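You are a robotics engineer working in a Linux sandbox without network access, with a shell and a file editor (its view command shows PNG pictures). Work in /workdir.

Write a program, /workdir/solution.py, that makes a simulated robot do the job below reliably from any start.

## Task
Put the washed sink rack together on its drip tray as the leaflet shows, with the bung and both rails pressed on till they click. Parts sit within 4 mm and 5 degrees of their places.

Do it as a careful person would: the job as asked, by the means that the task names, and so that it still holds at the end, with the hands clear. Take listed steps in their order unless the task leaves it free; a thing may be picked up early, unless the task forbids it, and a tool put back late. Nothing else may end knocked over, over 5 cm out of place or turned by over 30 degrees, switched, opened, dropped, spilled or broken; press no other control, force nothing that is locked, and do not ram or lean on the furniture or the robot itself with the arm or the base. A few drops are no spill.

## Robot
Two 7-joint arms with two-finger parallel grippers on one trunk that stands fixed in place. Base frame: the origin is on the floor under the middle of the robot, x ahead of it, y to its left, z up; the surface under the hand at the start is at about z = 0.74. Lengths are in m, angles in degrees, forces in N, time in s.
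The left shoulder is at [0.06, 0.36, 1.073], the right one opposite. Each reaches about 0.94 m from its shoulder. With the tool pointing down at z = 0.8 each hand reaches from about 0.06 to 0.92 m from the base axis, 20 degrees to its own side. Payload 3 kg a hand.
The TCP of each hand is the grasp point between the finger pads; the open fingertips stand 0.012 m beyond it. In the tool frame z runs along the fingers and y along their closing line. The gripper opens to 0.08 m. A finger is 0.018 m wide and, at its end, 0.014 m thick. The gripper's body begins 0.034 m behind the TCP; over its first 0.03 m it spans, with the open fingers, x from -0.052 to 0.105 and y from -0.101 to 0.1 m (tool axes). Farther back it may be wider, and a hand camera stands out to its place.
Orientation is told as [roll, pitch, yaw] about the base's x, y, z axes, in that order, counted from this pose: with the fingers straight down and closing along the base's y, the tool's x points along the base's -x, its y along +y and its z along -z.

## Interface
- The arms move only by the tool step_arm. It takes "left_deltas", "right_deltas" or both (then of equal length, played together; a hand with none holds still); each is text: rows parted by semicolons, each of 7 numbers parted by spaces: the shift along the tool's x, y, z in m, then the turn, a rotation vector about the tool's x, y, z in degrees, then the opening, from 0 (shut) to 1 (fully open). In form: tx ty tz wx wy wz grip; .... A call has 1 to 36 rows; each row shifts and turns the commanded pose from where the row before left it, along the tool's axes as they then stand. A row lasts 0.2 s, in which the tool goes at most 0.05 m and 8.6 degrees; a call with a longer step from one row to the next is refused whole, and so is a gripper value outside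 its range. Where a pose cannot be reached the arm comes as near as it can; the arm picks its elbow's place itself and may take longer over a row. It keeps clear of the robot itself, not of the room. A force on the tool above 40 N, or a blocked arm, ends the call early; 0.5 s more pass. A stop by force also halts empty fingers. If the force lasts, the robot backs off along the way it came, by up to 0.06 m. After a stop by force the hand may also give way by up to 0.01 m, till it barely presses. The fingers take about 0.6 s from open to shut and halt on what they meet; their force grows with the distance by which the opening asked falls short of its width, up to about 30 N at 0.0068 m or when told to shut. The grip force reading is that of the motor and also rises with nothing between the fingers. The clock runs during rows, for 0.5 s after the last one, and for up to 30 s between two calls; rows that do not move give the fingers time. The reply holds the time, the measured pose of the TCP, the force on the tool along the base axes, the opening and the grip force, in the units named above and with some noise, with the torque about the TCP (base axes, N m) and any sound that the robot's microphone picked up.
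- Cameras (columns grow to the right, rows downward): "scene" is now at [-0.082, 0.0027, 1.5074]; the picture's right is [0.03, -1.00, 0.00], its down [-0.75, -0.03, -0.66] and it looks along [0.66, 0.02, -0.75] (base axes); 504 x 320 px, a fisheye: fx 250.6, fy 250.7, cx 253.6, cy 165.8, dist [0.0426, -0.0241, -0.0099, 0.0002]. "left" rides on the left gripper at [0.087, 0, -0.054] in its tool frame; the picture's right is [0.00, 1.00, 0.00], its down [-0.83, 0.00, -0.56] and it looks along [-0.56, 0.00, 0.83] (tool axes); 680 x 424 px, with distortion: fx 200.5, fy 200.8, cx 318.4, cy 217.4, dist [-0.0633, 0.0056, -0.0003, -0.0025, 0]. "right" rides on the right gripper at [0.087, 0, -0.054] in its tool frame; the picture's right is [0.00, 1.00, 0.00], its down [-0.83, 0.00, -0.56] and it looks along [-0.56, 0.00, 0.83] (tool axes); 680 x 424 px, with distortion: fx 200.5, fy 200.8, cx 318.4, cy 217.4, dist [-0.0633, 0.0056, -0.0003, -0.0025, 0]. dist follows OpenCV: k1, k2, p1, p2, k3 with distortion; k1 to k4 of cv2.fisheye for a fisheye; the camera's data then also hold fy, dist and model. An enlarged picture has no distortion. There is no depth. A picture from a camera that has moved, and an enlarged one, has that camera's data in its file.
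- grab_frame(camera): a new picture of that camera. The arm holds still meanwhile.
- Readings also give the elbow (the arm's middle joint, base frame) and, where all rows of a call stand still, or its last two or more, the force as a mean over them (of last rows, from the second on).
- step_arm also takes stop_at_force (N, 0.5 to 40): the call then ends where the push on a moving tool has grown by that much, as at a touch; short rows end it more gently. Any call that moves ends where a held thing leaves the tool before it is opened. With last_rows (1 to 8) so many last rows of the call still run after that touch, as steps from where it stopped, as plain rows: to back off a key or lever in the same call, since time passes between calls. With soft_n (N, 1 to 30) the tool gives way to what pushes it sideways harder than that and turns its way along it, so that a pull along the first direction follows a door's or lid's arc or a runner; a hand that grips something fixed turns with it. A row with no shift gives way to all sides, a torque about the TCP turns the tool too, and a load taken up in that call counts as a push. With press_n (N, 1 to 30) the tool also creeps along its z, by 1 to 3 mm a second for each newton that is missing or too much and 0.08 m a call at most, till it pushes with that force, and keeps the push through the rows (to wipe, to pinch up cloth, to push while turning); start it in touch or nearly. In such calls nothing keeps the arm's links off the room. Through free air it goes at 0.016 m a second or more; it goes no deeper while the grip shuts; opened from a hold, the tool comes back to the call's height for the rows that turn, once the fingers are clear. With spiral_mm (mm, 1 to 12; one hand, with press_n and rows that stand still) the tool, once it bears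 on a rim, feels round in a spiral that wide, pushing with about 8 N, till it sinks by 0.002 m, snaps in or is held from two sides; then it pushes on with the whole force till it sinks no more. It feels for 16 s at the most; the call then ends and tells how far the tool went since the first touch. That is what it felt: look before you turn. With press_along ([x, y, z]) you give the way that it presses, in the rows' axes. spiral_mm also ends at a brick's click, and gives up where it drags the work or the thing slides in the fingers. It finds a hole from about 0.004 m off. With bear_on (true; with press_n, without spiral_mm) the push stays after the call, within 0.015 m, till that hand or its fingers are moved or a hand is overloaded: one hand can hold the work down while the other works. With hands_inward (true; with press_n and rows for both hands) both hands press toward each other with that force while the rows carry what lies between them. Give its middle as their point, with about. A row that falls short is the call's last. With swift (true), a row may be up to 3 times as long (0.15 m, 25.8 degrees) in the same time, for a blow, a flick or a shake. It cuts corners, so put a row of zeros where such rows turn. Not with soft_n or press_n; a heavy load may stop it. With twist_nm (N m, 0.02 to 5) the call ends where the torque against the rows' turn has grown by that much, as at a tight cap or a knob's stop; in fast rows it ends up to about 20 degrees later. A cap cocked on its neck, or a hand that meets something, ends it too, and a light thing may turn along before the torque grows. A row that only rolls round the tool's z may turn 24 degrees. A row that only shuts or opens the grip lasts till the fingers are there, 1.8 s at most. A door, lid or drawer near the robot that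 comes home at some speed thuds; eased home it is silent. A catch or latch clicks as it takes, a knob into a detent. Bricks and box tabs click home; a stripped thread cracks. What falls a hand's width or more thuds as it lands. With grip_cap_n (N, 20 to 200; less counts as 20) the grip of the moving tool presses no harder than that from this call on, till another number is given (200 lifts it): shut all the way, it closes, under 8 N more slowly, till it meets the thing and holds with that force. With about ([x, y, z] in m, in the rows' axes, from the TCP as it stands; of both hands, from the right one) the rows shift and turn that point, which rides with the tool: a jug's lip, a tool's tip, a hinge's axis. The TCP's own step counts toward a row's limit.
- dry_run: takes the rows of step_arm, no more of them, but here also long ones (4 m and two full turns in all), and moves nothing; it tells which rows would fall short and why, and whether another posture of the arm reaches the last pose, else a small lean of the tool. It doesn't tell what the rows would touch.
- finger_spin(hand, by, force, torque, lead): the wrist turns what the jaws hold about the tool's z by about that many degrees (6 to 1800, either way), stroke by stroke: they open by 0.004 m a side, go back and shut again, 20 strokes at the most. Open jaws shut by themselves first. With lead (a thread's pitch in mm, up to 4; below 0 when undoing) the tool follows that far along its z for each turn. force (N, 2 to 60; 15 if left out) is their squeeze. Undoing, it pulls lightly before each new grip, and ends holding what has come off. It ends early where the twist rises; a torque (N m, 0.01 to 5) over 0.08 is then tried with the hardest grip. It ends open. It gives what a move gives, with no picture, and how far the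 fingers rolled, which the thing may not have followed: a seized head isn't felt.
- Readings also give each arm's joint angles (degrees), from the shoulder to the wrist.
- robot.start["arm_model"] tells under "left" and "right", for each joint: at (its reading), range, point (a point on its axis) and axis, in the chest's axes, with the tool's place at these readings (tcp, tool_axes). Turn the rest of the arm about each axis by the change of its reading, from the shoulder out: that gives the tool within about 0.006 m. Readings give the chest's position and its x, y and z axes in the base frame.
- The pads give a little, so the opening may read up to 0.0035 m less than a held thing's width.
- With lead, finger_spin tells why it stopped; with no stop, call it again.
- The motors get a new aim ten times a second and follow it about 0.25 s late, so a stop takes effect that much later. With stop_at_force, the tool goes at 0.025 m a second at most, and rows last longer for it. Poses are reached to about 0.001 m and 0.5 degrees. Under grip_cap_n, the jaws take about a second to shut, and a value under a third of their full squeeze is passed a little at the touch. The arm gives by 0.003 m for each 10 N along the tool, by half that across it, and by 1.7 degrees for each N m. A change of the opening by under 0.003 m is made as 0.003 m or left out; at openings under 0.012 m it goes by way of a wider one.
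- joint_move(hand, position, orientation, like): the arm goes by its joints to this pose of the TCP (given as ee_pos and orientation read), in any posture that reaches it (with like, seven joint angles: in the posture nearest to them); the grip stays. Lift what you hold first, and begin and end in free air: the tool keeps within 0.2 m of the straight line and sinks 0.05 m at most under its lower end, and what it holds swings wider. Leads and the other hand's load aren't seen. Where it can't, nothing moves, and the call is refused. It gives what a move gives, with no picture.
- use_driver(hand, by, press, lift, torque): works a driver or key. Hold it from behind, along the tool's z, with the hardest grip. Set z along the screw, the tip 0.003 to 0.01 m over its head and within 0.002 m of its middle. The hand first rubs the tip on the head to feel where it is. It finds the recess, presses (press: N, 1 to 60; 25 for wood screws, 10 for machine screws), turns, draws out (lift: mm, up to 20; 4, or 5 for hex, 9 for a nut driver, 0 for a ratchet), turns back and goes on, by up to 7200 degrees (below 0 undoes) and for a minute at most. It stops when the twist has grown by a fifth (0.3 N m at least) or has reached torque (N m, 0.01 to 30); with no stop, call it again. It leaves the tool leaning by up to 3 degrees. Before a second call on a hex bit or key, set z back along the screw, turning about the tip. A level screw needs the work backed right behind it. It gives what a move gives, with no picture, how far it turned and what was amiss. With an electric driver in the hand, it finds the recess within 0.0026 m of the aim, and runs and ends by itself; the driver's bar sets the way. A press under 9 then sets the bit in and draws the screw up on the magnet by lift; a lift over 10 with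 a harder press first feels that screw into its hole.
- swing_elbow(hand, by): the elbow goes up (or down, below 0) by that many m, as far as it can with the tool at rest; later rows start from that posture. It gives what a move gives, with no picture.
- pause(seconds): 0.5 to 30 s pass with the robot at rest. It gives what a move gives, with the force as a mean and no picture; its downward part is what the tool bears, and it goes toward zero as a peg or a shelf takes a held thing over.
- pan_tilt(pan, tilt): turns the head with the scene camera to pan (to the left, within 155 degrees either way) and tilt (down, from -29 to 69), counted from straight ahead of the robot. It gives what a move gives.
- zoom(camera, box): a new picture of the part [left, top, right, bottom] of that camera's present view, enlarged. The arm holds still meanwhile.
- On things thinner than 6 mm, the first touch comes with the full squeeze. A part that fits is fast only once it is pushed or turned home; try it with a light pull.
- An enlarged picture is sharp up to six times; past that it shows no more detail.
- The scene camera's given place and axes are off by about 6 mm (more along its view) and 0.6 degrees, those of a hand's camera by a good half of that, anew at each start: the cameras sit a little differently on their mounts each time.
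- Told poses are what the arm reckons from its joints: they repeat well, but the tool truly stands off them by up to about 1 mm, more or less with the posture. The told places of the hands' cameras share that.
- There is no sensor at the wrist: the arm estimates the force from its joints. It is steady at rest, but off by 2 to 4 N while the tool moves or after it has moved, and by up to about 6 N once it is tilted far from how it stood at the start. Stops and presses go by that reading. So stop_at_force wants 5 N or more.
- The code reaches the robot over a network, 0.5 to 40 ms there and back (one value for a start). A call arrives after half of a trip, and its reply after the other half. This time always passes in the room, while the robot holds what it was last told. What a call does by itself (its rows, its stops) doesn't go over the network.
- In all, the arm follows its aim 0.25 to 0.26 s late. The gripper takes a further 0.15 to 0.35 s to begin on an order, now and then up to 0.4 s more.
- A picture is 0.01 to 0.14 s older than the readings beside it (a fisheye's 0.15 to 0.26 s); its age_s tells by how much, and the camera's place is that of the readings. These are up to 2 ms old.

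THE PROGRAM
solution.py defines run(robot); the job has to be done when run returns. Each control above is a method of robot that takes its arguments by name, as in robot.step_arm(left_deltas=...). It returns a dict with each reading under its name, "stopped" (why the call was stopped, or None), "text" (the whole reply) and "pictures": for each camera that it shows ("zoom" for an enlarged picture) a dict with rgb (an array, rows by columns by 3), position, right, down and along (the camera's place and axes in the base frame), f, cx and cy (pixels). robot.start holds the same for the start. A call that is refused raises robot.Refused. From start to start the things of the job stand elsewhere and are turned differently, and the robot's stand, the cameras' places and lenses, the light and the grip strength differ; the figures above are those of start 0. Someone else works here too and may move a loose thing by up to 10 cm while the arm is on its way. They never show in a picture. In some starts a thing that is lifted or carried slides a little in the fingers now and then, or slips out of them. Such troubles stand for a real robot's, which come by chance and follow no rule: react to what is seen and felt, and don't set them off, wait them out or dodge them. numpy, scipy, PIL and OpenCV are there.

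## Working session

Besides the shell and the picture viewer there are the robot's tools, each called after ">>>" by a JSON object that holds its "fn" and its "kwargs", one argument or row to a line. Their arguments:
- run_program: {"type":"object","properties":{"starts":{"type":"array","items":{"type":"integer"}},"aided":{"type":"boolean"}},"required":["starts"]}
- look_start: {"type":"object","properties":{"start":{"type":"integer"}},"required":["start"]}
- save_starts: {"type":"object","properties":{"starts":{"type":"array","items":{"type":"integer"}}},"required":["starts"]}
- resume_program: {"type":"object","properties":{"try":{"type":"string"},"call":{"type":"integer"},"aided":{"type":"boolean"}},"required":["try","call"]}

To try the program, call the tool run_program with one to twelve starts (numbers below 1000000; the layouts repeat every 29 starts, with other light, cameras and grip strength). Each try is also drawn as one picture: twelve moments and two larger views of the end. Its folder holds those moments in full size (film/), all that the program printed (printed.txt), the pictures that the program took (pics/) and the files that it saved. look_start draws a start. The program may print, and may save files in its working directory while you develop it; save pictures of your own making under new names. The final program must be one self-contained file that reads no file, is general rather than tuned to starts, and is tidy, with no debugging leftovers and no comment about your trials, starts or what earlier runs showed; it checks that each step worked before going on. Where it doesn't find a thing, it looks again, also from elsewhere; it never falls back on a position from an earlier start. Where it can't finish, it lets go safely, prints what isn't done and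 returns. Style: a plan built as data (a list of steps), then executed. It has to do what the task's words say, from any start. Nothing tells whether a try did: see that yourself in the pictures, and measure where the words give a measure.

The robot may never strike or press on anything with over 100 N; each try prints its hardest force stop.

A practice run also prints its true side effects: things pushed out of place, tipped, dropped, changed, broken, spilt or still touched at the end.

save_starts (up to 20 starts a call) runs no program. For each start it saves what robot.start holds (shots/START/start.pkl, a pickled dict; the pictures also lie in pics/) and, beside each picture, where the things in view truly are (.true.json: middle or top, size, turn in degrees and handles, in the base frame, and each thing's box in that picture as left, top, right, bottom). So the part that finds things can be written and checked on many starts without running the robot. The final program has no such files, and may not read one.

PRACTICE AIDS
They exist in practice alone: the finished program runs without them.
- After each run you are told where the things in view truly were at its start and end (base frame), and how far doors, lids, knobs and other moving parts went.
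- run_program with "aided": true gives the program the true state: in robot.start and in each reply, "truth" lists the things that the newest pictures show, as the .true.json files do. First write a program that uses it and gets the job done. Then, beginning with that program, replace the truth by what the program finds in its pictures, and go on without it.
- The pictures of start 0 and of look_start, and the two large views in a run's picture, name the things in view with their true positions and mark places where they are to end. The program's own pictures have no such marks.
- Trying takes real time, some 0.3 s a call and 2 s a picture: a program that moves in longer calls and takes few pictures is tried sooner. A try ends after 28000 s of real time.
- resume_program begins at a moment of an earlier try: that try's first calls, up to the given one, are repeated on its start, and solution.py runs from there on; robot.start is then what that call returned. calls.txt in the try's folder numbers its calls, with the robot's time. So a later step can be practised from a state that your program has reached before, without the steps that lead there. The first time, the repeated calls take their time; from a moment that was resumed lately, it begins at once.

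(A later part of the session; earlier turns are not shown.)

```bash
cd /workdir && cat src/e_planning.py src/f_scene.py
```

```text
# ------------------------------------------------------------------------- planning

@dataclass
class Grip:
    """The tool's pose on a part: as it comes, and as it stands once the pads have lined the part up."""
    coming: np.ndarray
    holding: np.ndarray
    width: float
    play: float
    cost: float


def grips_round(spot, width, play, cost, yaws=(0, 180), pitches=(0,), rolls=(0,), depths=(0,), round_bar=False):
    """Grips with `spot` between the pads, `depth` nearer to the fingertips than the TCP."""
    for yaw, pitch, roll, depth in itertools.product(yaws, pitches, rolls, depths):
        upright = shift(*spot) @ spin(Z, yaw) @ spin(Y, pitch)
        coming, holding = (upright @ spin(X, angle) @ DOWN @ shift(z=-depth) for angle in (roll, roll * round_bar))
        effort = abs(pitch) / 15 + abs(roll) / (30 if round_bar else 4) + abs(depth - depths[0]) / 3
        yield Grip(coming, holding, width, play, cost + effort)


def all_grips(kind):
    pitches = (0, 8, -8, 16, -16, 24, -24, 32, -32)
    if kind == "bung":
        yield from grips_round((0, 0, 18), 26, 4, 0, range(0, 360, 10), pitches[:5], (0, 6, -6), (4.5, 7))
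    if kind == "end":
        for x in np.arange(-65, 66, 13):
            yield from grips_round((x, 0, 42), 24, 3, (x / 30) ** 2, pitches=pitches, rolls=(0, 4, -4), depths=(0, 3, 6))
    if kind == "rod":
        for x, yaw in itertools.product((30, 40), (0, 180)):
            yield from grips_round((x if yaw else -x, 0, 0), 10, 3.5, (x - 30) / 10, (yaw,), pitches[:3],
                                   range(-32, 33, 4), (4, 6, 8), round_bar=True)
    if kind == "rail":
        for x, play in itertools.product(np.arange(-40, 41, 10), (4, 2.5)):
            yield from grips_round((x, 0, 7), 24, play, (x / 25) ** 2 + 4 - play, pitches=pitches[:5],
                                   rolls=(0, 4, -4, 8, -8), depths=(7, 9, 11))
    if kind == "hoop":
        for x in (0, 10, -10, 20, -20):
            yield from grips_round((x, 0, 65), 6, 5, (x / 15) ** 2, pitches=pitches, rolls=(0, 10, -10, 20, -20),
                                   depths=(3,), round_bar=True)
    if kind == "holder":
        for x in (0, 10, -10, 20, -20):
            yield from grips_round((x, 0, 83), 50, 5, (x / 15) ** 2, pitches=pitches, depths=(0, 4, 8))
        for x in (33.5, -33.5):
            yield from grips_round((x, 0, 83), 3, 6, 0.5, (90, 270), pitches, depths=(0, 4))
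    if kind == "divider":
        for x in (0, 10, -10, 20, -20):
            yield from grips_round((x, 0, 100), 3, 6, (x / 15) ** 2, pitches=pitches, depths=(3,))


def room_round(boxes, pose, things):
    """The least gap between each box at `pose` and the table or any of the things."""
    middles, halves = (boxes[:, :3] + boxes[:, 3:]) / 2, (boxes[:, 3:] - boxes[:, :3]) / 2
    gaps = moved(pose, middles)[:, 2] - halves @ np.abs(pose[2, :3]) - TABLE
    low, high, back = boxes[:, :3].min(0) - 20, boxes[:, 3:].max(0) + 20, inv(pose)
    for thing in things:
        corners = moved(back @ thing.pose, thing.shape.corners)
        if (corners.min(0) < high).all() and (corners.max(0) > low).all():
            points = moved(back @ thing.pose, thing.shape.cloud)
            points = points[((points > low) & (points < high)).all(1)]
            if len(points):
                gaps = np.minimum(gaps, box_gaps(points, boxes).min(0))
    return np.minimum(gaps, 20)


def hand_room(tool, opening, things, part):
    """The room that the hand has to spare; only its fingers may come near `part`."""
    body = room_round(HAND_BODY, tool, [*things, part]) - (2, 3, 10, 4, 4, 4)
    return min(body.min(), room_round(finger_boxes(opening), tool, things).min())


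def stance_cost(arm, tool, opening, things, part):
    """What speaks against the hand standing there: too far a reach, too little room."""
    reach = min(arm.reach_to_spare(tool), arm.reach_to_spare(shift(z=30) @ tool))
    if reach < 0:
        return np.inf
    room = min(hand_room(tool @ shift(z=-back), opening, things, part) for back in (0, 20))
    return 2 * np.exp(-reach / 8) + 8 * np.exp(-room / 1.5) if room > -1 else np.inf


def best_grip(arm, part, seats, things):
    """The cheapest way to take the part and set it on one of the seats: cost, grip, seat."""
    best, things = (np.inf, None, None), [thing for thing in things if thing is not part]
    setting = {}
    for grip in sorted(all_grips(part.kind), key=lambda grip: grip.cost):
        if grip.cost >= best[0]:
            break
        cost = grip.cost + stance_cost(arm, part.pose @ grip.coming, grip.width + 2 * grip.play, things, part)
        for seat in seats:
            if cost < best[0]:
                tool = seat @ grip.holding
                key = (tool.round(1) + 0.0).tobytes()
                if key not in setting:
                    setting[key] = stance_cost(arm, tool, grip.width + 3, things, Thing(part.kind, seat))
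                    setting[key] += norm(arm.posture(tool)[4:]) / 40
                if cost + setting[key] < best[0]:
                    best = cost + setting[key], grip, seat
    return best

# ---------------------------------------------------------------------------- scene

WORKTOP = ((490, 990), (-560, 720))
BEHIND_WORKTOP = ((880, 1150), (-300, 500))
FLAT, FREE = np.array([1, 1, 0, 0, 0, 1]), np.array([1, 1, 1, 0.5, 0.5, 0.5])
TALLEST = TABLE + 125

# Target, distance, yaw and lean of each arm's looks over the table.
SURVEY = {
    "right": [((730, 70, TABLE), 290, 25, 10), ((760, 20, TABLE), 270, 85, 12), ((760, -290, TABLE), 300, 75, 0),
              ((740, -240, TABLE), 330, 0, 0), ((760, -220, TABLE), 300, -60, 0), ((700, 50, TABLE), 300, -35, 6)],
    "left": [((760, 130, TABLE), 290, -25, 8), ((700, 140, TABLE), 300, 45, 6), ((760, 450, TABLE), 330, 0, 0),
             ((770, 230, TABLE), 280, -85, 5)]}

# What is to be found on the table, the most striking things first.
STOCK = ("leaflet", "holder", "end", "end", "divider", "bung", "block", "rail", "rail", "rest")

# How each kind rests on the table, and the turns about the vertical at which to look for it.
STANCES = {"rod": shift(z=ROD_RADIUS), "hoop": shift(z=3) @ spin(X, 90), "leaflet": spin(Y, 25)}
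TURNS = {"tray": range(0, 360, 2), "leaflet": range(-32, 33, 4), "holder": range(0, 180, 8),
         "end": range(0, 360, 4), "divider": range(0, 180, 8), "rail": range(0, 180, 4), "bung": [0],
         "block": range(0, 180, 6), "rest": range(0, 180, 3), "rod": range(0, 180, 2), "hoop": range(0, 360, 6)}

# The parts that a support carries at first, and where.
CARRIED = {"block": ("hoop", [shift(0, way * BLOCK_PITCH / 2, 4) for way in (1, -1)]),
           "rest": ("rod", [shift(i * REST_PITCH, 0, 19) @ spin(Z, 90) for i in range(-3, 4)])}


def search(kind, pictures, known, area=WORKTOP):
    """A thing of this kind that is not yet known, or None."""
    spread, count, rounds, least = 3 * FLAT, 4, 4, 0.38
    if kind == "tray":
        spread, count, rounds, least = np.array([4, 4, 3, 0.4, 0.4, 2]), 10, 1, 0.62
    if kind == "leaflet":
        spread, area = np.array([4, 6, 0, 0, 2, 2]), BEHIND_WORKTOP
    stance, ruled_out = shift(z=TABLE) @ STANCES.get(kind, np.eye(4)), list(known)
    for _ in range(rounds):
        offers = []
        for pose in likely_poses(kind, pictures, area, stance, TURNS[kind], count, ruled_out):
            found = fit([Thing(kind, pose)], pictures, spread, known)
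            thing = Thing(kind, found.move @ pose)
            offers.append((found.support + colour_share(thing, pictures, known) / 2, found, thing))
        if not offers:
            break
        score, found, thing = max(offers, key=lambda offer: offer[0])
        note("search", kind, thing.pose[:3, 3], round(heading(thing.pose)), round(score, 2), round(found.support, 2), found.count)  #dev
        if found.support > least and score > 0.75 and found.count > 60:
            return thing
        ruled_out.append(thing)
    return None


def without_rods(group):
    """The outlines of shiny rods are too faint to locate a group by."""
    return [thing for thing in group if thing.kind != "rod"]


@dataclass
class Load:
    """A part in a hand: how it was gripped, its pose in the tool's frame, and where it came from."""
    arm: Arm
    part: Thing
    grip: Grip
    hold: np.ndarray
    origin: np.ndarray

    @property
    def pose(self):
        return self.arm.pose @ self.hold

    def tool_for(self, pose):
        return pose @ inv(self.hold)


class Workplace:
    """The arms, what they know of the table, and how they get about over it."""

    def __init__(self, robot):
        self.arms = {side: Arm(robot, side) for side in ("right", "left")}
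        self.things, self.placed = [], {}
        self.active = self.load = None

    def loose(self, *kinds):
        return [thing for thing in self.things if thing.kind in kinds and thing not in self.placed.values()]

    def without(self, *left_out):
        return [thing for thing in self.things if thing not in left_out]

    def with_riders(self, thing):
        """The thing and all that moves with it."""
        if thing.kind == "tray":
            return list(self.placed.values())
        kind, slots = CARRIED.get(thing.kind, (None, []))
        return [thing] + [part for part in self.loose(kind)
                          if any(norm((thing.pose @ slot - part.pose)[:3, 3]) < 12 for slot in slots)]

    def room_at(self, tool, opening):
        """The room round the hand and its load."""
        if not self.load:
            return room_round(np.r_[HAND_BODY, finger_boxes(opening)], tool, self.things).min()
        others = self.without(self.load.part)
        return min(room_round(np.r_[HAND_BODY, finger_boxes(self.load.grip.width)], tool, others).min(),
                   room_round(self.load.part.shape.boxes, tool @ self.load.hold, others).min())

    def travel(self, arm, target):
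        """Up, across and down: an empty hand over everything, a load no higher than needed."""
        lowest = max(arm.aim[2, 3], target[2, 3])
        if not self.load and norm((target - arm.aim)[:2, 3]) > 40:
            lowest = max(lowest, TALLEST + 15)
        for top in lowest + np.arange(0, 250, 12):
            start, end = (shift(z=top - pose[2, 3]) @ pose for pose in (arm.aim, target))
            if all(self.room_at(tool, arm.grip) > 9 for tool in [start, *arm.line(start, end, 14)]):
                break
        arm.go(start, end, target, pace=25 if self.load else 40)

    def park(self, arm):
        self.travel(arm, tool_pose((480, 470 * arm.sign, 1020), 0))

    def use(self, arm):
        """Gets the other arm out of the way."""
        if self.active is not arm:
            self.park(self.arms["left" if arm.side == "right" else "right"])
            self.active = arm

    def look_from(self, arm, pose):
        self.use(arm)
        arm.grip = 80.0
        self.travel(arm, pose)
        return arm.look()

    def look_all_over(self, arm, nearer=0):
        return [self.look_from(arm, shift(-nearer, nearer * arm.sign / 2) @ arm.view(*view))
                for view in SURVEY[arm.side]]

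    def meet_tray(self, arm):
        """Looks over the table until the tray is found and has served to true the arm's camera."""
        for nearer in (0, 40, 80):
            pictures = self.look_all_over(arm, nearer)
            arm.table_colour = table_colour(pictures)
            for picture in pictures:
                tray = search("tray", [picture], [])
                if tray:
                    tray.pose = shift(z=TABLE - tray.pose[2, 3]) @ upright_at(tray.pose)
                    if all(calibrate(arm, tray, pictures) for _ in range(2)):
                        note("calibrated", arm.side, tray.pose[:3, 3], heading(tray.pose), untwist(inv(arm.told_mount) @ arm.mount), arm.zoom)  #dev
                        return tray, pictures
        raise Trouble("the tray is not to be seen")

    def survey(self):
        pictures = {}
        for side, arm in self.arms.items():
            tray, pictures[side] = self.meet_tray(arm)
        self.things, self.placed = [tray], {"tray": tray}
        missed = [kind for kind in STOCK if not self.add(search(kind, pictures["right"] + pictures["left"], self.things))]
        for kind in missed:
            self.add(self.find(kind))

    def add(self, thing):
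        """Takes note of a thing that was found, and of the parts that it carries."""
        if thing:
            kind, slots = CARRIED.get(thing.kind, (None, []))
            self.things += [thing] + [Thing(kind, thing.pose @ slot) for slot in slots]
        return thing

    def find(self, kind, lost=None):
        """Looks for a thing from new places: round where it was lost, then all over. Gives it or None."""
        known = self.without(*(self.with_riders(lost) if lost else ()))
        if lost:
            arm, pictures = self.arms["left" if lost.middle[1] > 60 else "right"], []
            area = [(value - 160, value + 160) for value in lost.middle[:2]]
            for turns in ((45, -40), (95, 5)):
                for turn in turns:
                    yaw = arm.easy_yaw(lost.pose) + turn * arm.sign
                    pictures.append(self.look_from(arm, arm.over(lost.middle, yaw)))
                found = near_or_far_fit([lost], pictures, 1.5 * FREE, known)
                thing = Thing(kind, found.move @ lost.pose)
                note("again", kind, untwist(inv(lost.pose) @ thing.pose), found.support, colour_share(thing, pictures, known), found.count)  #dev
                if found.support < 0.5 or colour_share(thing, pictures, known) < 0.5:
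                    thing = search(kind, pictures, known, area)
                show(pictures[-1], known + [thing] * bool(thing))  #dev
                if thing:
                    return thing
        for nearer, arm in itertools.product((30, 70), self.arms.values()):
            thing = search(kind, self.look_all_over(arm, nearer), known)
            if thing:
                return thing
        return None

    def find_again(self, lost):
        """Looks for a thing that is not where it was thought to be."""
        note("LOST", lost.kind, lost.pose[:3, 3])  #dev
        thing = self.find(lost.kind, lost)
        if thing:
            self.move(self.with_riders(lost), thing.pose @ inv(lost.pose))
        else:
            self.things.remove(lost)

    @staticmethod
    def move(group, move):
        for thing in group:
            thing.pose = move @ thing.pose

    def nothing_moved(self, picture):
        """Checks the things in a wide picture, and finds again those that are gone."""
        gone = []
        for thing in [self.placed["tray"], *self.loose(*STOCK[1:])]:
            shown = picture.inside(picture.pixels(thing.corners)).mean()
            if shown >= 0.5:
                group = self.with_riders(thing)
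                found = fit(without_rods(group), [picture], np.array([2, 2, 0.4, 0, 0, 0.8]), self.things)
                note("  sees", thing.kind, shown, untwist(inv(thing.pose) @ found.move @ thing.pose)[[0, 1, 5]], found.support, found.count, colour_share(thing, [picture], self.things))  #dev
                if found.count > 60 and found.support < 0.36:
                    gone.append(thing)
                elif found.count > 150 and found.support > 0.5 and shown == 1:
                    self.move(group, shift(z=-found.move[2, 3]) @ found.move)
        show(picture, self.things)  #dev
        for thing in gone:
            self.find_again(thing)
        return not gone

    def follow_rack(self, picture, spot):
        """The tray lies loose, so the rack may have slid a little."""
        rack = list(self.placed.values())
        self.move(rack, shift(z=TABLE - rack[0].pose[2, 3]))
        found = near_or_far_fit(without_rods(rack), [picture], np.array([1, 1, 0.4, 0, 0, 0.25]),
                                self.things, shift(*spot), margin=0.01)
        note("rack", moved(found.move, spot) - spot, heading(found.move), (found.move @ rack[0].pose)[:2, 3], found.support, found.count)  #dev
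        if found.support > 0.45 and found.count > 60:
            self.move(rack, found.move)
```

```bash
cd /workdir && cat src/g_job.py
```

```text
# ------------------------------------------------------------------------------ job

@dataclass
class Step:
    """Put a part of this kind at `place` on the thing named `base`.

    The part goes in by `depth`, and a light push brings it within `slack` of its place.
    """
    name: str
    kind: str
    base: str
    place: np.ndarray
    depth: float
    slack: float = 3.0
    clicks: bool = False


PLAN = [
    Step("bung", "bung", "tray", shift(*DRAIN, 7), 8.7, slack=10, clicks=True),
    Step("right end", "end", "tray", shift(*RIGHT_POCKET, TRAY_FLOOR), 11.6),
    Step("left end", "end", "tray", shift(*LEFT_POCKET, TRAY_FLOOR) @ HALF_TURN, 11.6),
    *[Step(f"rod {i + 1}", "rod", "left end", shift((i - 3) * NOTCH_PITCH, 115, 44) @ spin(Z, 90), 11)
      for i in range(7)],
    Step("left rail", "rail", "left end", shift(z=END_HEIGHT), 10, slack=4, clicks=True),
    Step("right rail", "rail", "right end", shift(z=END_HEIGHT), 10, slack=4, clicks=True),
    Step("left hoop", "hoop", "left rail", shift(), RAIL_HEIGHT),
    Step("right hoop", "hoop", "right rail", shift(), RAIL_HEIGHT),
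    Step("holder", "holder", "tray", shift(*HOLDER_POCKET, TRAY_FLOOR), 11.6),
    Step("divider", "divider", "holder", shift(z=3.3), 86.5),
]

# A hoop changes hands in the right rail, which both arms reach.
HOOP_RELAY = Step("hoop relay", "hoop", "right rail", shift(), RAIL_HEIGHT)

# The turns of a part that leave it looking the same.
ALIKE = {"bung": [spin(Z, turn) for turn in range(0, 360, 10)], "end": [np.eye(4)],
         "rod": [spin(Z, turn) @ spin(X, roll) for turn in (0, 180) for roll in range(-72, 73, 8)],
         **dict.fromkeys(("rail", "hoop", "holder", "divider"), [np.eye(4), HALF_TURN])}

# How far beside its seat a part is held while both are looked at, so that it doesn't hide the seat.
ASIDE = {"end": 30, "rail": 30, "hoop": 12}

MOVABLE = ("holder", "divider", "end", "bung", "rail")
AWKWARD = 5.0
TRIES = 5


@dataclass
class Choice:
    """A way to take a part to a seat, and what speaks against it."""
    cost: float
    grip: Grip
    seat: np.ndarray
    arm: Arm
    part: Thing


class Job(Workplace):
    """Takes the parts and puts them in."""

    def seats(self, step):
        return [self.placed[step.base].pose @ step.place @ turn for turn in ALIKE[step.kind]]

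    def choose(self, parts, seats, things=None):
        choices = [Choice(*best_grip(arm, part, seats, things or self.things), arm, part)
                   for part in parts for arm in self.arms.values()]
        return min(choices, key=lambda choice: choice.cost)

    def candidates(self, step):
        """The loose parts that the step may use; one that lies at the rack comes first."""
        parts = self.loose(step.kind) or [self.add(self.find(step.kind))]
        if not parts[0]:
            raise Trouble(f"no {step.kind} is to be seen")
        tray = self.placed["tray"]
        bounds = np.r_[tray.shape.low, tray.shape.high + 200 * Z][None]
        parts = [part for part in parts if box_gaps(moved(inv(tray.pose), [part.middle]), bounds) < 0] or parts
        return [min(parts, key=lambda rod: rod.middle[0])] if step.kind == "rod" else parts

    # ---- taking and setting down

    def take(self, choice):
        """Lifts the chosen part; gives False if the choice has to be made anew."""
        arm, part, grip = choice.arm, choice.part, choice.grip
        note("take", part.kind, arm.side, round(choice.cost, 1), grip.coming[:3, 3], arm.posture(part.pose @ grip.coming)[3:], arm.posture(choice.seat @ grip.holding)[3:])  #dev
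        if not self.nothing_moved(self.look_from(arm, arm.over(part.middle, arm.posture(part.pose @ grip.coming)[3]))):
            return False
        arm.grip = min(grip.width + 2 * grip.play + 20, 80)
        self.travel(arm, shift(z=50) @ part.pose @ grip.coming)
        picture = arm.look(part.corners)
        found = near_or_far_fit([part], [picture], np.array([1.5, 1.5, 0.5, 0, 0, 1]), self.things)
        note("before take", untwist(inv(part.pose) @ found.move @ part.pose), found.support, found.count)  #dev
        pose = found.move @ part.pose
        show(picture, self.without(part) + [Thing(part.kind, pose)])  #dev
        if found.support < 0.42:
            self.find_again(part)
            return False
        part.pose = shift(z=part.pose[2, 3] - pose[2, 3]) @ pose
        target, arm.grip = part.pose @ grip.coming, grip.width + 2 * grip.play
        arm.go(target @ shift(z=-25))
        if arm.feel(target, 12, 5) and norm((arm.pose - target)[:3, 3]) > 3:
            raise Trouble(f"the hand met something on its way to the {part.kind}")
        arm.set_grip(0)
        note("gripped", arm.opening, untwist(inv(target) @ arm.pose), arm.force)  #dev
        hold = inv(arm.pose) @ target @ inv(grip.holding)
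        hold[1, 3] = inv(grip.holding)[1, 3]
        self.load = Load(arm, part, grip, hold, part.pose)
        self.check_grip()
        arm.go(shift(z=20) @ arm.aim, pace=6)
        self.check_grip()
        return True

    def check_grip(self):
        if not self.holding():
            raise Trouble(f"the {self.load.part.kind} is not in the fingers")

    def holding(self):
        return max(self.load.grip.width - 3.5, 1.2) < self.load.arm.opening < self.load.grip.width + 2.5

    def let_go(self):
        load, self.load = self.load, None
        load.part.pose = load.pose
        load.arm.follow([shift(z=max((load.arm.pose - load.arm.aim)[2, 3], 0)) @ load.arm.aim] * 2)
        load.arm.set_grip(load.grip.width + 4.5)
        load.arm.go(load.arm.aim @ shift(z=-25), pace=8)

    def sight_load(self, seat):
        """Locates the part in the fingers, in a picture that also shows the seat."""
        load = self.load
        self.check_grip()
        load.part.pose = load.pose
        surroundings = seat[:3, 3] + 40 * np.array([X, -X, Y, -Y])
        picture = load.arm.look(np.r_[load.part.corners, moved(seat, load.part.shape.corners), surroundings])
        found = near_or_far_fit([load.part], [picture], np.array([1.5, 0.4, 1.5, 0.8, 1.5, 0.4]),
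                                self.things, picture.tool)
        note("in hand", untwist(inv(picture.tool) @ found.move @ picture.tool), found.support, found.count)  #dev
        if found.support > 0.4:
            load.part.pose = found.move @ load.part.pose
            load.hold = inv(picture.tool) @ load.part.pose
        return picture

    def set_down(self, pose):
        """Stands the load on the table or wherever else `pose` is."""
        load = self.load
        self.travel(load.arm, shift(z=20) @ load.tool_for(pose))
        picture = self.sight_load(pose)  #dev
        self.sight_load(pose)  #final
        show(picture, self.things)  #dev
        load.arm.go(shift(z=8) @ load.tool_for(pose), pace=8)
        load.arm.feel(shift(z=-2) @ load.tool_for(pose), 6, 2)
        note("set down", untwist(inv(pose) @ load.pose), load.arm.force)  #dev
        self.let_go()
        load.part.pose = pose

    def free_places(self, part):
        """The nearest places on the table that leave the hand room all round."""
        axes = [np.arange(low + 70, high - 69, 30) for low, high in WORKTOP]
        spots = np.stack(np.meshgrid(*axes), -1).reshape(-1, 2)
        taken = np.concatenate([thing.cloud[::3, :2] for thing in self.things])
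        radius = norm(part.shape.high[:2])
        spots = [spot for spot in spots if norm(taken - spot, axis=1).min() > radius + 75]
        spots.sort(key=lambda spot: norm(spot - part.pose[:2, 3]))
        return [shift(*spot - part.pose[:2, 3]) @ part.pose for spot in spots[:12:2]]

    def make_room(self, parts, seats, cost):
        """Sets aside the neighbour that is most in the way of a grip; tells whether there was one."""
        near = [thing for thing in self.loose(*MOVABLE) if thing not in parts
                and any(norm(part.cloud - thing.middle, axis=1).min() < 130 for part in parts)]
        near.sort(key=lambda thing: -thing.shape.high[2])
        costs = {thing: self.choose(parts, seats, self.without(thing)).cost for thing in near}
        for thing in sorted(near, key=costs.get):
            if costs[thing] < cost - 2 or cost == np.inf:
                choice = self.choose([thing], self.free_places(thing))
                note("make room", thing.kind, cost, costs[thing], choice.cost)  #dev
                if choice.cost < cost:
                    if self.take(choice):
                        self.set_down(choice.seat)
                    return True
        return False

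    def fetch(self, step):
        """Takes a part for the step, making room and changing hands if need be; gives its seat."""
        for _ in range(2 * TRIES):
            parts, seats = self.candidates(step), self.seats(step)
            choice, relay = self.choose(parts, seats), False
            if choice.cost > AWKWARD:
                unhindered = self.without(*self.loose(*MOVABLE))
                stages = self.stages(step.kind)
                relay = self.choose(parts, stages, unhindered).cost + 2 < self.choose(parts, seats, unhindered).cost
                relay &= all(norm(part.middle - stage[:3, 3]) > 60 for part in parts for stage in stages)
                if relay:
                    seats, choice = stages, self.choose(parts, stages)
            if choice.cost > AWKWARD and self.make_room(parts, seats, choice.cost):
                continue
            if choice.cost == np.inf:
                raise Trouble(f"no hand can get at the {step.kind}")
            if self.take(choice):
                if not relay:
                    return choice.seat
                if step.kind == "hoop":
                    self.put_in(HOOP_RELAY, choice.seat)
                else:
                    self.set_down(choice.seat)
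        raise Trouble(f"the {step.kind} does not stay where it is seen")

    def stages(self, kind):
        """Places that both arms reach, where a part can change hands."""
        if kind == "hoop":
            return self.seats(HOOP_RELAY) if "right hoop" not in self.placed else []
        floor = [self.placed["tray"].pose @ shift(0, y, TRAY_FLOOR) @ STANCES.get(kind, np.eye(4)) for y in (-35, -20)]
        return [place @ turn for place in floor for turn in (np.eye(4), HALF_TURN)] if "rod 1" not in self.placed else []

    # ---- putting in

    def line_up(self, step, place, side):
        """Holds the load near its seat, on that side if there is room, and locates both; gives the seat."""
        load, base = self.load, self.placed[step.base]
        seat = base.pose @ place
        hovers = [shift(0, way * ASIDE.get(step.kind, 0), step.depth + 12) @ load.tool_for(seat)
                  for way in (side, -side, 0)]
        self.travel(load.arm, max(hovers, key=lambda tool: min(
            load.arm.reach_to_spare(tool), self.room_at(tool, load.grip.width), 8)))
        picture = self.sight_load(seat)
        self.follow_rack(picture, seat[:3, 3])
        bases = [thing for thing in self.placed.values() if thing.kind == base.kind]
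        found = fit(bases, [picture], np.array([0.5, 0.5, 0.4, 0, 0, 0.15]), self.things, upright_at(seat))
        note("base", moved(found.move, seat[:3, 3]) - seat[:3, 3], heading(found.move), found.support, found.count)  #dev
        show(picture, self.things)  #dev
        return (found.move if found.support > 0.45 else np.eye(4)) @ base.pose @ place

    def lower(self, step, seat):
        """Lowers the load into its seat with a light push, feeling round if it sticks; tells whether it went in."""
        load, target = self.load, self.load.tool_for(seat)

        def is_in():
            note("down", (load.pose - seat)[:3, 3], load.arm.force)  #dev
            self.check_grip()
            return (load.pose - seat)[2, 3] < step.slack

        load.arm.go(shift(z=step.depth + 12) @ target, shift(z=step.depth + 2.5) @ target, pace=8)
        for force in (8, 11):
            load.arm.feel(shift(z=-2) @ target, force, 1.5 if step.depth < 20 else 3)
            if is_in():
                return True
        show(self.sight_load(seat), self.things)  #dev
        self.sight_load(seat)  #final
        if not is_in():
            note("SPIRAL")  #dev
            load.arm.feel_round()
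            load.arm.feel(shift(z=min((seat - load.pose)[2, 3] - 2, 0)) @ load.arm.aim, 8, 2)
        return is_in()

    @staticmethod
    def press(arm, force):
        arm.follow([shift(z=-i) @ arm.aim for i in range(1, 30)], stop_at_force=force)

    def press_with_fingertips(self, arm, part, force):
        top = moved(part.pose, part.shape.high[2] * Z)
        self.travel(arm, tool_pose(top + 30 * Z, arm.posture(arm.aim)[3]))
        arm.set_grip(0)
        arm.feel(shift(z=-30) @ arm.aim, 8, 3)
        self.press(arm, force)
        arm.go(shift(z=30) @ arm.aim, pace=8)
        arm.set_grip(40)

    def put_in(self, step, seat):
        """Puts the load in, clicks it home if it has a catch, lets go and sees that it sits."""
        load, base = self.load, self.placed[step.base]
        arm, place, clicks = load.arm, inv(base.pose) @ seat, load.arm.clicks
        for attempt in range(TRIES):
            seat = self.line_up(step, place, -arm.sign * (-1) ** attempt)
            if self.lower(step, seat):
                if step.clicks and arm.clicks == clicks:
                    if attempt and step.slack > step.depth:
                        arm.feel_round()
                    self.press(arm, 28)
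                    note("pressed", (load.pose - seat)[:3, 3], arm.clicks - clicks)  #dev
                if not step.clicks or arm.clicks > clicks or attempt > 0:
                    break
            note("RETRY")  #dev
            arm.go(shift(z=step.depth + 12 - (load.pose - seat)[2, 3]) @ arm.aim, pace=6)
        else:
            raise Trouble(f"the {step.name} does not go in")
        self.let_go()
        for force in (28, 35):
            if step.clicks and arm.clicks == clicks:
                note("FINGERTIPS")  #dev
                self.press_with_fingertips(arm, load.part, force)
        self.check_seated(arm, load.part, base, place)
        if step.clicks and arm.clicks == clicks:
            raise Trouble(f"the {step.name} does not click")

    def check_seated(self, arm, part, base, place):
        part.pose = base.pose @ place
        picture = arm.look(np.r_[part.corners, part.middle + 40 * np.array([X, -X, Y, -Y])])
        self.follow_rack(picture, part.middle)
        part.pose = base.pose @ place
        found = fit([part], [picture], 0.7 * FREE, self.things, shift(*part.middle))
        if found.support < 0.55:
            found = near_or_far_fit([part], [picture], 1.5 * FREE, self.things, shift(*part.middle))
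        off = untwist(shift(*-part.middle) @ found.move @ shift(*part.middle))
        note("after", off, found.support, found.count)  #dev
        show(picture, self.things)  #dev
        if found.support < 0.42 or norm(off[:3]) > 3.5 or norm(off[3:]) > 4.5:
            part.pose = found.move @ part.pose
            raise Trouble(f"the {part.kind} does not sit in its place")

    # ---- steps

    def free_hand(self):
        """After a mishap: puts back what is held, or looks for what was lost."""
        arm, load = self.active, self.load
        arm.aim = arm.pose
        if load and self.holding():
            self.set_down(load.origin)
            return
        self.load = None
        if load:
            arm.set_grip(load.grip.width + 4)
        arm.go(arm.aim @ shift(z=-30), pace=8)
        if load:
            load.part.pose = shift(z=load.origin[2, 3] - load.pose[2, 3]) @ load.pose
            self.find_again(load.part)

    def do(self, step):
        for attempt in range(TRIES):
            try:
                if attempt:
                    self.free_hand()
                seat = self.fetch(step)
                part = self.load.part
                self.put_in(step, seat)
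                self.placed[step.name] = part
                return
            except Trouble as trouble:
                print(f"{step.name}: {trouble}")
        raise Trouble(f"the {step.name} failed {TRIES} times")

    def withdraw(self):
        """Leaves both hands empty and clear of the work."""
        if self.load:
            self.free_hand()
        for arm in self.arms.values():
            self.park(arm)


def run(robot):
    job = Job(robot)
    try:
        job.survey()
        for step in PLAN:
            job.do(step)
    except (Trouble, robot.Refused) as trouble:
        print(f"Stopping: {trouble}")
    try:
        job.withdraw()
    except (Trouble, robot.Refused) as trouble:
        print(f"The hands are not clear: {trouble}")
    undone = [step.name for step in PLAN if step.name not in job.placed]
    print("Not done: " + ", ".join(undone) if undone else "The rack is together.")
```

```bash
cd /workdir && ls runs | tail -20; ls runs/020* | head -30; cat dev/build.py; cat dev/xbase.py; nproc; free -g
```

```text
010_start3
011_start3
012_start1
012_start10
012_start13
012_start2
012_start4
012_start8
013_start10
014_start10
015_start10
016_start10
017_start10
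018_start0
018_start8
019_start0
020_start0
020_start1
020_start2
020_start3
runs/020_start0:
calls.txt
film
film.png
notes.txt
o_025.jpg
o_027.jpg
o_033.jpg
o_040.jpg
o_042.jpg
o_044.jpg
o_051.jpg
o_057.jpg
o_059.jpg
o_061.jpg
o_067.jpg
o_075.jpg
o_077.jpg
o_083.jpg
o_092.jpg
o_094.jpg
o_101.jpg
o_107.jpg
o_109.jpg
o_111.jpg
o_117.jpg
o_123.jpg
o_125.jpg
o_127.jpg
o_134.jpg
import sys,glob,base64,zlib,re
# usage: build.py final | build.py LAST [state.pkl] [extra.py]
def source(dev):
    out=[]
    for l in ''.join(open(f).read() for f in sorted(glob.glob('/workdir/src/*.py'))).split('\n'):
        if l.endswith('#dev') and not dev or l.endswith('#final') and dev: continue
        out.append(re.sub(r'  #(dev|final)$','',l))
    return '\n'.join(out)
if __name__=='__main__':
    a=sys.argv[1:]; parts=[source(a[0]!='final')]
    if a[0]!='final':
        st=[x for x in a if x.endswith('.pkl')]
        parts+=[open('/workdir/dev/hooks.py').read(),'LAST = %d\nSTATE = %r\n'%(int(a[0]),base64.b64encode(zlib.compress(open(st[0],'rb').read())).decode() if st else '')]
        parts+=[open(x).read() for x in a if x.endswith('.py')]
    open('/workdir/solution.py','w').write(''.join(parts))

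def brief(r,h):
    t=r['text']; tail=t[t.index('head pan, tilt'):].split('\n',1)[1:] if 'head pan' in t else ''
    print(r['t'],[round(v*1000,1) for v in r[h+'_ee_pos']],r[h+'_orientation'],r.get(h+'_mean force',r[h+'_force']),r[h+'_opening'],str(tail)[:230])
    return r
def boot(robot):
    robot=_Spy(robot); job=_load(robot,pickle.loads(zlib.decompress(base64.b64decode(STATE))))
    for a in job.arms.values(): a.read(robot.start); a.aim=a.pose
    return job
2
               total        used        free      shared  buff/cache   available
Mem:               3           0           3           0           0           3
Swap:              0           0           0
```

```bash
cd /workdir && cat dev/hooks.py; cat runs/020_start3/notes.txt | cut -c1-200 | head -150
```

```text
# ======================= development hooks =======================
import pickle, base64, time, zlib, builtins, traceback
np.set_printoptions(precision=1, suppress=True, linewidth=200)
_calls = [0]; _shown = [0]
def note(*a):
    with open('notes.txt', 'a') as o: builtins.print(_calls[0], *[round(float(x), 2) if isinstance(x, (float, np.floating)) else x for x in a], file=o)
def print(*a):
    note('!!', *a); builtins.print(_calls[0], *a, flush=True)
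def show(pic, things, tag=''):
    im = np.clip(pic.rgb, 0, 255).astype(np.uint8)[:, :, ::-1].copy()
    for t in things:
        P, _, _ = model_edges(t, pic, things)
        for u, v in pic.pixels(P): cv2.circle(im, (int(u * 8), int(v * 8)), 5, (0, 255, 0), -1, cv2.LINE_AA, 3)
    cv2.imwrite('o_%03d%s.jpg' % (_calls[0], tag), cv2.rotate(im, cv2.ROTATE_180))
    pickle.dump([(t.kind, t.pose) for t in things], open('t_%03d%s.pkl' % (_calls[0], tag), 'wb'))
_look = Arm.look
def _spy_look(a, *x, **k):
    pic = _look(a, *x, **k)
    pickle.dump(dict(pose=a.pose, opening=a.opening, mount=a.mount, told_mount=a.told_mount, zoom=a.zoom, table_colour=a.table_colour, side=a.side), open('p_%03d.pkl' % _calls[0], 'wb'))
    return pic
Arm.look = _spy_look
class _Spy:
    def __init__(s, r): s._r = r; s.start = r.start; s.Refused = r.Refused
    def __getattr__(s, n):
        f = getattr(s._r, n)
        def g(**k):
            _calls[0] += 1
            r = f(**k)
            with open('replies.txt', 'a') as o: o.write('%d %s %s\n   %s\n' % (_calls[0], n, {a: (b if len(str(b)) < 60 else '%d rows' % len(str(b).split(';'))) for a, b in k.items()}, r['text'].replace('\n', ' ')))
            for h in re.findall('heard:.*', r['text']): note('  ', h)
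            if r.get('stopped') and 'stop_at_force' not in k: note('STOPPED', r['stopped'][:200])
            return r
        return g
def _dump(job, i):
    st = dict(i=i, calls=_calls[0], things=[(t.kind, t.pose) for t in job.things], placed={n: job.things.index(t) for n, t in job.placed.items()},
              active=job.active and job.active.side, arms={s: {k: v for k, v in vars(a).items() if k not in ('robot', 'lens')} for s, a in job.arms.items()},
              lens={s: {k: v for k, v in a.lens.items() if k != 'rgb'} for s, a in job.arms.items()},
              extra={k: v for k, v in vars(job).items() if k not in ('robot', 'arms', 'things', 'placed', 'active', 'load')})
    pickle.dump(st, open('state_%02d_call%d.pkl' % (i, _calls[0]), 'wb'))
def _load(robot, st):
    job = Job.__new__(Job); job.robot = robot; job.arms = {}; job.load = None
    for s, d in st['arms'].items():
        a = Arm.__new__(Arm); vars(a).update(d); a.robot = robot; a.lens = st['lens'][s]; job.arms[s] = a
    job.things = [Thing(k, p) for k, p in st['things']]; job.placed = {n: job.things[i] for n, i in st['placed'].items()}
    job.active = job.arms.get(st['active']); vars(job).update(st['extra']); _calls[0] = st['calls']
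    return job
def run(robot):
    robot = _Spy(robot); t0 = time.time()
    try:
        if STATE:
            st = pickle.loads(zlib.decompress(base64.b64decode(STATE))); job = _load(robot, st); first = st['i']
        else:
            job = Job(robot); job.survey(); first = 0
        for i in range(first, LAST):
            _dump(job, i); note('==', PLAN[i].name); job.do(PLAN[i])
        _dump(job, LAST)
        if LAST == len(PLAN): job.withdraw()
    except Exception:
        print(traceback.format_exc()[-700:])
    print('real', round(time.time() - t0), 'placed', len(job.placed) - 1)
13 search tray [774.2 102.3 737.5] 0 1.17 0.69 1012
13 calibrated right [775.2  99.1 740. ] -0.03 [-1.3 -0.8 -3.3 -0.5 -0.3 -0.3] 1.0
22 search tray [774.3  99.5 737. ] 0 1.25 0.8 1012
22 calibrated left [774.9  99.5 740. ] -0.02 [-0.2  3.1 -3.   0.1  0.1 -0.1] 1.0
22 search leaflet [955.4  40.2 740. ] -10 1.06 0.6 783
22 search holder [ 821.9 -263.7  740. ] 174 1.05 0.55 942
22 search end [ 763.3 -119.   740. ] 10 1.12 0.62 2502
22 search end [ 773.5 -190.9  740. ] -177 1.13 0.63 1697
22 search divider [ 645.  -330.6  740. ] 176 1.07 0.64 814
22 search bung [ 547.7 -169.5  740. ] 0 1.09 0.59 309
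22 search block [ 931.9 -296.9  740. ] 0 0.87 0.5 543
22 search rail [586.1 213.1 740. ] 92 1.19 0.7 1328
22 search rail [607.   -2.3 740. ] 75 1.16 0.66 1595
22 search rest [781.4 422.2 740. ] 174 0.95 0.52 1897
22 == bung
22 take bung right 0.2 [-0.  -0.  22.5] [70.  0. -0.  0.] [90.  0. -0.  0.]
25   sees tray 0.5 [ 0.8  0.1 -0. ] 0.56 359 0.77
25   sees holder 0.5 [-0.8  0.2  0. ] 0.56 53 1.0
25   sees end 1.0 [ 0.8  0.1 -0. ] 0.67 376 1.0
25   sees end 1.0 [-0.4  0.1  0. ] 0.6 333 0.97
25   sees divider 0.62 [-0.4 -0.1 -0.3] 0.53 160 0.97
25   sees bung 1.0 [-0.2  0.4 -0. ] 0.52 95 1.0
25   sees rail 0.5 [ 1.  -0.2  0.1] 0.66 86 0.75
25   sees rail 1.0 [ 0.4 -0.1 -0.1] 0.78 244 1.0
27 before take [-0.1  0.2  0.1  0.  -0.   0. ] 0.81 99
30 gripped 24.6 [-1.  -0.6 -1.2 -0.1 -0.2  0.1] [-1.  -0.2  2. ]
33 in hand [ 0.   0.1 -0.2 -0.1 -0.3  0. ] 0.78 52
33 rack [ 0.3 -0.9  0.8] 0.2 [774.8  98.7] 0.72 176
33 base [ 0. -0.  0.] 0.01 0.73 176
35 down [1.1 0.7 6.8] [-1.8  0.2  2.2]
36    heard: snap
36 pressed [ 2.2  0.8 -0.9] 1
40 rack [ 1.6 -1.2  1.1] 0.07 [776.2  97.6] 0.84 92
40 after [-0.3  0.2  0.  -0.  -0.   0. ] 0.79 85
40 == right end
40 take end right 1.0 [-13.   0.  42.] [ 9.5  1.3 -7.9  0. ] [ 0.2  0.  -8.   0. ]
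42   sees tray 0.75 [-0.6  0.8  0. ] 0.7 880 0.9
42   sees holder 1.0 [-0.1  1.  -0.4] 0.57 217 1.0
42   sees end 1.0 [-1.1  0.4  0. ] 0.85 260 1.0
42   sees end 1.0 [ 0.9 -0.1 -0. ] 0.75 353 1.0
42   sees block 1.0 [-0.2 -0.8 -0.4] 0.52 288 0.77
42   sees rail 0.5 [-0.5  0.2  0.1] 0.6 184 0.94
44 before take [-0.5  0.3  0.3 -0.  -0.   0.1] 0.9 255
47 gripped 23.8 [-1.6 -0.6  0.5  0.  -0.1  0.2] [-1.3  1.6  0.9]
50 in hand [-0.1  0.1 -0.7  0.1 -0.3  0.1] 0.86 165
50 rack [-1.3  1.1  0.9] -0.24 [775.3  98.7] 0.73 514
50 base [-0.1 -0.   0. ] -0.01 0.74 429
52 down [ 1.7 -0.3 -0.2] [-2.1 -0.6  2.2]
57 rack [ 1.7 -0.4  0.7] 0.01 [777.   98.3] 0.7 433
57 after [ 0.2  0.1 -0.1 -0.  -0.2 -0.2] 0.85 257
57 == left end
57 take end right 2.3 [26.  0. 42.] [  3.3   0.9 -16.    0. ] [  0.   0. -16.   0.]
59   sees tray 0.5 [ 0.5 -0.7  0.1] 0.69 788 0.88
59   sees holder 1.0 [-0.1 -0.5  0.2] 0.49 264 1.0
59   sees end 1.0 [-0.3 -0.1  0. ] 0.78 260 1.0
59   sees block 1.0 [ 0.7 -0.   0.2] 0.58 150 0.73
61 before take [ 0.8 -0.5  0.3  0.   0.   0. ] 0.86 288
64 gripped 23.8 [ 1.5 -0.1 -0.  -0.1 -0.   0.1] [ 0.7 -0.3 -0.5]
67 in hand [-0.2  0.1 -0.3  0.1 -0.4  0.1] 0.86 177
69 set down [ 0.5 -0.1 -0.1 -0.2  0.3  0.2] [0.1 0.1 1.4]
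72 take end left 0.1 [ 0.  0. 42.] [ 0.  0. -0.  0.] [ 0.  0. -0.  0.]
76   sees tray 1.0 [ 0.3 -0.2  0.1] 0.76 1186 0.9
76   sees end 1.0 [0.3 0.3 0.2] 0.87 260 1.0
76   sees block 0.75 [-0.4  0.   0.5] 0.57 277 0.9
76   sees rest 0.5 [ 0.2 -0.8 -0.1] 0.7 141 0.98
78 before take [-0.3 -0.1  0.2 -0.   0.  -0. ] 0.95 256
81 gripped 23.8 [ 0.2  0.8 -0.3 -0.1  0.  -0.1] [-0.2 -0.1  1.5]
84 in hand [-0.  -0.1 -0.4 -0.  -0.1 -0.1] 0.91 147
84 rack [-0.2  0.3  0.6] -0.05 [777.   98.4] 0.8 221
84 base [ 0.1  0.1 -0.1] 0.03 0.84 199
86 down [0.3 0.1 0.5] [-1.9  0.3  4.9]
90 rack [-1.1  0.4  0.9] 0.2 [776.4  98.9] 0.69 188
90 after [ 0.5 -0.1  0.1  0.   0.   0.1] 0.92 252
90 == rod 1
90 take rod left 0.8 [-30.   0.   4.] [-95.9  -0.    0.    0. ] [-89.8   0.  -16.    0. ]
92   sees tray 0.5 [ 0.3  1.2 -0.1] 0.72 374 0.91
92   sees rail 0.75 [ 0.7  0.1 -0. ] 0.76 265 0.96
92   sees rest 1.0 [ 0.2 -0.3  0. ] 0.8 260 0.99
94 before take [ 0.3  0.9 -0.2  0.   0.   0.2] 0.66 171
97 gripped 8.8 [-0.3 -0.6 -0.6  0.2  0.2 -0. ] [ 0.1 -0.3  1.9]
100 in hand [ 0.4 -0.  -0.1  0.   0.1  0.1] 0.9 81
100 rack [0.9 0.4 1.2] 0.04 [777.3  99.2] 0.73 143
100 base [0.  0.  0.1] 0.0 0.84 83
102 down [-0.5  0.5 -0.5] [-2.3 -0.3  4.6]
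106 rack [-0.2  0.3  1.4] 0.15 [777.3  99.3] 0.77 177
106 after [-0.3  0.  -0.1 -0.  -0.   0. ] 0.8 146
106 == rod 2
106 take rod left 1.7 [-30.   0.   4.] [-95.9  -0.    0.    0. ] [-89.6   0.3 -40.    0. ]
108   sees tray 0.5 [0.1 1.6 0. ] 0.7 372 0.86
108   sees rail 0.75 [ 0.6 -0.2 -0. ] 0.79 264 0.93
108   sees rest 1.0 [ 0.1 -0.1 -0. ] 0.78 299 0.99
110 before take [ 0.4  1.  -0.  -0.   0.  -0.1] 0.68 172
113 gripped 8.8 [-0.1 -0.8 -0.   0.   0.1 -0.2] [0.8 0.1 2.5]
116 in hand [ 0.2 -0.  -0.   0.   0.  -0. ] 0.76 83
116 rack [-0.1 -0.3  0.7] -0.11 [777.1  99.1] 0.91 94
116 base [-0.  -0.   0.1] -0.0 0.92 94
118 down [-1.1 -0.  -0.3] [-3.2 -0.2  5.9]
122 rack [-1.4  0.1  0.7] 0.32 [775.9  99. ] 0.87 134
122 after [ 0.5 -0.1  0.4  0.   0.  -0. ] 0.78 137
122 == rod 3
122 take rod left 1.6 [-30.   0.   4.] [-95.9  -0.    0.    0. ] [-89.4   0.4 -40.    0. ]
124   sees tray 0.5 [-0.3  0.7 -0.1] 0.72 399 0.94
124   sees rail 0.75 [ 0.3 -0.1 -0. ] 0.84 192 0.86
124   sees rest 1.0 [0.  0.3 0. ] 0.77 319 0.99
126 before take [ 0.1  0.8 -0.  -0.   0.  -0.1] 0.73 171
129 gripped 8.8 [ 0.4 -1.2  0.5 -0.1 -0.1 -0.2] [-0.6  1.3  1.7]
132 in hand [ 0.2 -0.2 -0.   0.   0.  -0.1] 0.74 83
132 rack [-0.4  0.1  0.5] -0.04 [775.5  99.1] 0.93 119
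132 base [-0. -0.  0.] -0.0 0.93 118
134 down [-1.5  0.2 -0.1] [-2.8  0.9  6.4]
139 rack [-2.   0.   0.7] 0.13 [773.5  99. ] 0.86 234
139 after [ 0.5  0.   0.4  0.   0.  -0. ] 0.75 136
139 == rod 4
139 take rod left 2.2 [-30.   0.   6.] [-95.8  -0.    0.    0. ] [-89.3   0.4 -32.    0. ]
141   sees tray 0.5 [ 0.2  0.5 -0. ] 0.7 474 0.97
141   sees rail 0.75 [ 0.   0.1 -0. ] 0.79 101 0.89
141   sees rest 1.0 [0.7 0.1 0.1] 0.77 327 0.97
143 before take [ 0.   0.5 -0.1  0.   0.   0.2] 0.73 171
146 gripped 9.0 [ 0.5  0.  -0.3 -0.  -0.1 -0.1] [-0.6  0.2  2.4]
147 STOPPED stopped in row 6 (left hand): the held thing left the tool; the commanded pose is now the measured one
147 !! rod 4: the left arm was stopped: stopped in row 6 (left hand): the held thing left the tool; the commanded pose is now the measured one
149 LOST rod [781.  421.8 759. ]
153 again rod [-0.3 -0.2 -0.4 -0.   0.2 -0.2] 0.5 0.94 344
153 search rod [780.8 416.4 745. ] 84 0.83 0.49 165
153 !! rod 4: no hand can get at the rod
154 !! rod 4: no hand can get at the rod
155 !! rod 4: no hand can get at the rod
156 !! rod 4: no hand can get at the rod
156 !! Traceback (most recent call last):
  File "solution.py", line 1554, in run
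    _dump(job, i); note('==', PLAN[i].name); job.do(PLAN[i])
                                             ~~~~~~^^^^^^^^^
  File "solution.py", line 1474, in do
    raise Trouble(f"the {step.name} failed {TRIES} times")
<run_path>.Trouble: the rod 4 failed 5 times

156 !! real 567 placed 6
```

```bash
cd /workdir && grep -n -B14 -A6 SPIRAL runs/020_start1/notes.txt | cut -c1-200; grep -n -B10 -A6 SPIRAL runs/020_start2/notes.txt | cut -c1-200
```

```text
150-196 after [ 0.2  0.   0.1 -0.1 -0.   0.1] 0.78 146
151-196 == rod 7
152-196 take rod left 3.1 [-30.    2.4   5.5] [ 94.4   1.8 -23.9   0. ] [-89.3   0.5 -40.    0. ]
153-199   sees rail 0.5 [0.8 0.6 0.1] 0.88 83 1.0
154-199   sees rest 1.0 [-0.8  0.3 -0.1] 0.8 363 0.81
155-201 before take [ 0.1 -0.3 -0.1 -0.   0.   0.1] 0.65 159
156-204 gripped 8.9 [ 0.1  0.1 -1.5  0.2 -0.1 -0. ] [ 0.6  1.7 -1.5]
157-208 in hand [ 0.8  1.1  0.2 -0.6 -0.  -0.7] 0.89 84
158-208 rack [-0.5  0.   0.3] 0.01 [770.6  98.8] 0.74 382
159-208 base [ 0.2  0.  -0. ] -0.02 0.77 302
160-210 down [ 0.1 -0.2  5.4] [ 4.1  0.4 -2. ]
161-211 down [-0.1  0.2  5.2] [ 4.1 -0.4 -1.6]
162-212 in hand [-0.1 -0.4 -0.2  0.2  0.2 -0.4] 0.66 72
163-212 down [-0.3  0.1  5. ] [ 4.1 -0.4 -1.6]
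164:212 SPIRAL
165-214 down [ 6.4  0.6 -0.1] [0.6 6.6 7.5]
166-219 rack [2.2 1.6 0.9] -2.0 [771.6  97.7] 0.68 440
167-219 after [ 1.1 -0.2  0.8  0.  -0.  -0. ] 0.7 137
168-219 == left rail
169-219 take rail left 1.2 [ 0. -0. 16.] [-99.8  -0.    0.    0. ] [-1.3  0.   0.  -0. ]
170-221   sees tray 0.5 [ 0.6 -0.   0.1] 0.7 619 0.9
171-221   sees holder 0.5 [-1.2  1.7  0. ] 0.73 61 1.0
172-221   sees block 0.88 [ 0.4 -2.   0.1] 0.64 151 0.88
173-221   sees rail 1.0 [-0.6 -0.2 -0. ] 0.87 228 1.0
174-223 before take [ 0.4  0.   0.4 -0.   0.   0. ] 0.92 228
175-226 gripped 23.2 [-0.1 -0.8 -0.2 -0.1 -0.   0.1] [ 0.9  0.4 -0.6]
176-229 in hand [ 0.3  0.1 -0.9 -0.   0.1  0.2] 0.89 142
177-229 rack [1.6 0.2 0.8] -0.27 [772.5  97.9] 0.64 274
178-229 base [ 0.2 -0.  -0. ] 0.03 0.76 188
179-231 down [ 1.  -0.9  9.4] [-0.3 -0.6 -0.6]
180-232 down [ 1.  -0.7  9.1] [-0.3 -0.5 -1.5]
181-233 in hand [ 0.1  0.  -0.1 -0.  -0.   0. ] 0.94 142
182-233 down [ 0.9 -0.7  9.2] [-0.3 -0.5 -1.5]
183:233 SPIRAL
184-234 STOPPED stopped in row 2 (left hand): it sank and bears again, or is held from two sides; the commanded pose is now the measured one
185-235 down [ 1.6 -1.   1.7] [-1.2 -0.1 -1.5]
186-236    heard: snap
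187-236 pressed [ 2.7 -1.2  0.3] 1
188-240 rack [ 1.7 -0.1  1.2] -0.19 [773.7  97.8] 0.67 229
189-240 after [ 0.3 -0.9  0.   0.   0.1 -0.1] 0.86 228
236-311   sees block 1.0 [ 2.1 -0.5 -0.3] 0.77 232 0.98
237-313 before take [0.  0.2 0.  0.  0.  0. ] 0.88 135
238-316 gripped 5.0 [0.3 0.3 0.2 0.1 0.  0.4] [-0.3 -0.7  0.2]
239-319 in hand [ 0.6 -0.   0.2 -0.3  0.6 -0.1] 0.83 99
240-319 rack [-0.2  0.1  0. ] -0.05 [775.9  97.6] 0.72 303
241-319 base [-0.3 -0.   0. ] -0.02 0.75 101
242-321 down [ 1.5  0.4 13.9] [ 1.2 -0.8 -0.8]
243-322 down [ 1.5  0.7 13.8] [ 1.6 -0.6 -0.4]
244-323 in hand [-0.  -0.1 -0.   0.9 -0.1  0.4] 0.9 82
245-323 down [ 1.4 -0.5 13.8] [ 1.6 -0.6 -0.4]
246:323 SPIRAL
247-325 down [-3.8  2.4 -1.9] [ 0.7 -2.9  8.2]
248-330 rack [-3.9 -1.1  0.9] -1.23 [773.7  96.5] 0.73 333
249-330 after [-0.1 -1.2  0.1  0.1  0.   0.1] 0.56 104
250-330 == holder
251-330 take holder right 0.9 [33.5  0.  83. ] [83.6 -0.   0.   0. ] [89.1  0.  -0.   0. ]
252-332   sees tray 0.5 [ 0.7 -1.  -0.1] 0.72 523 0.86
```

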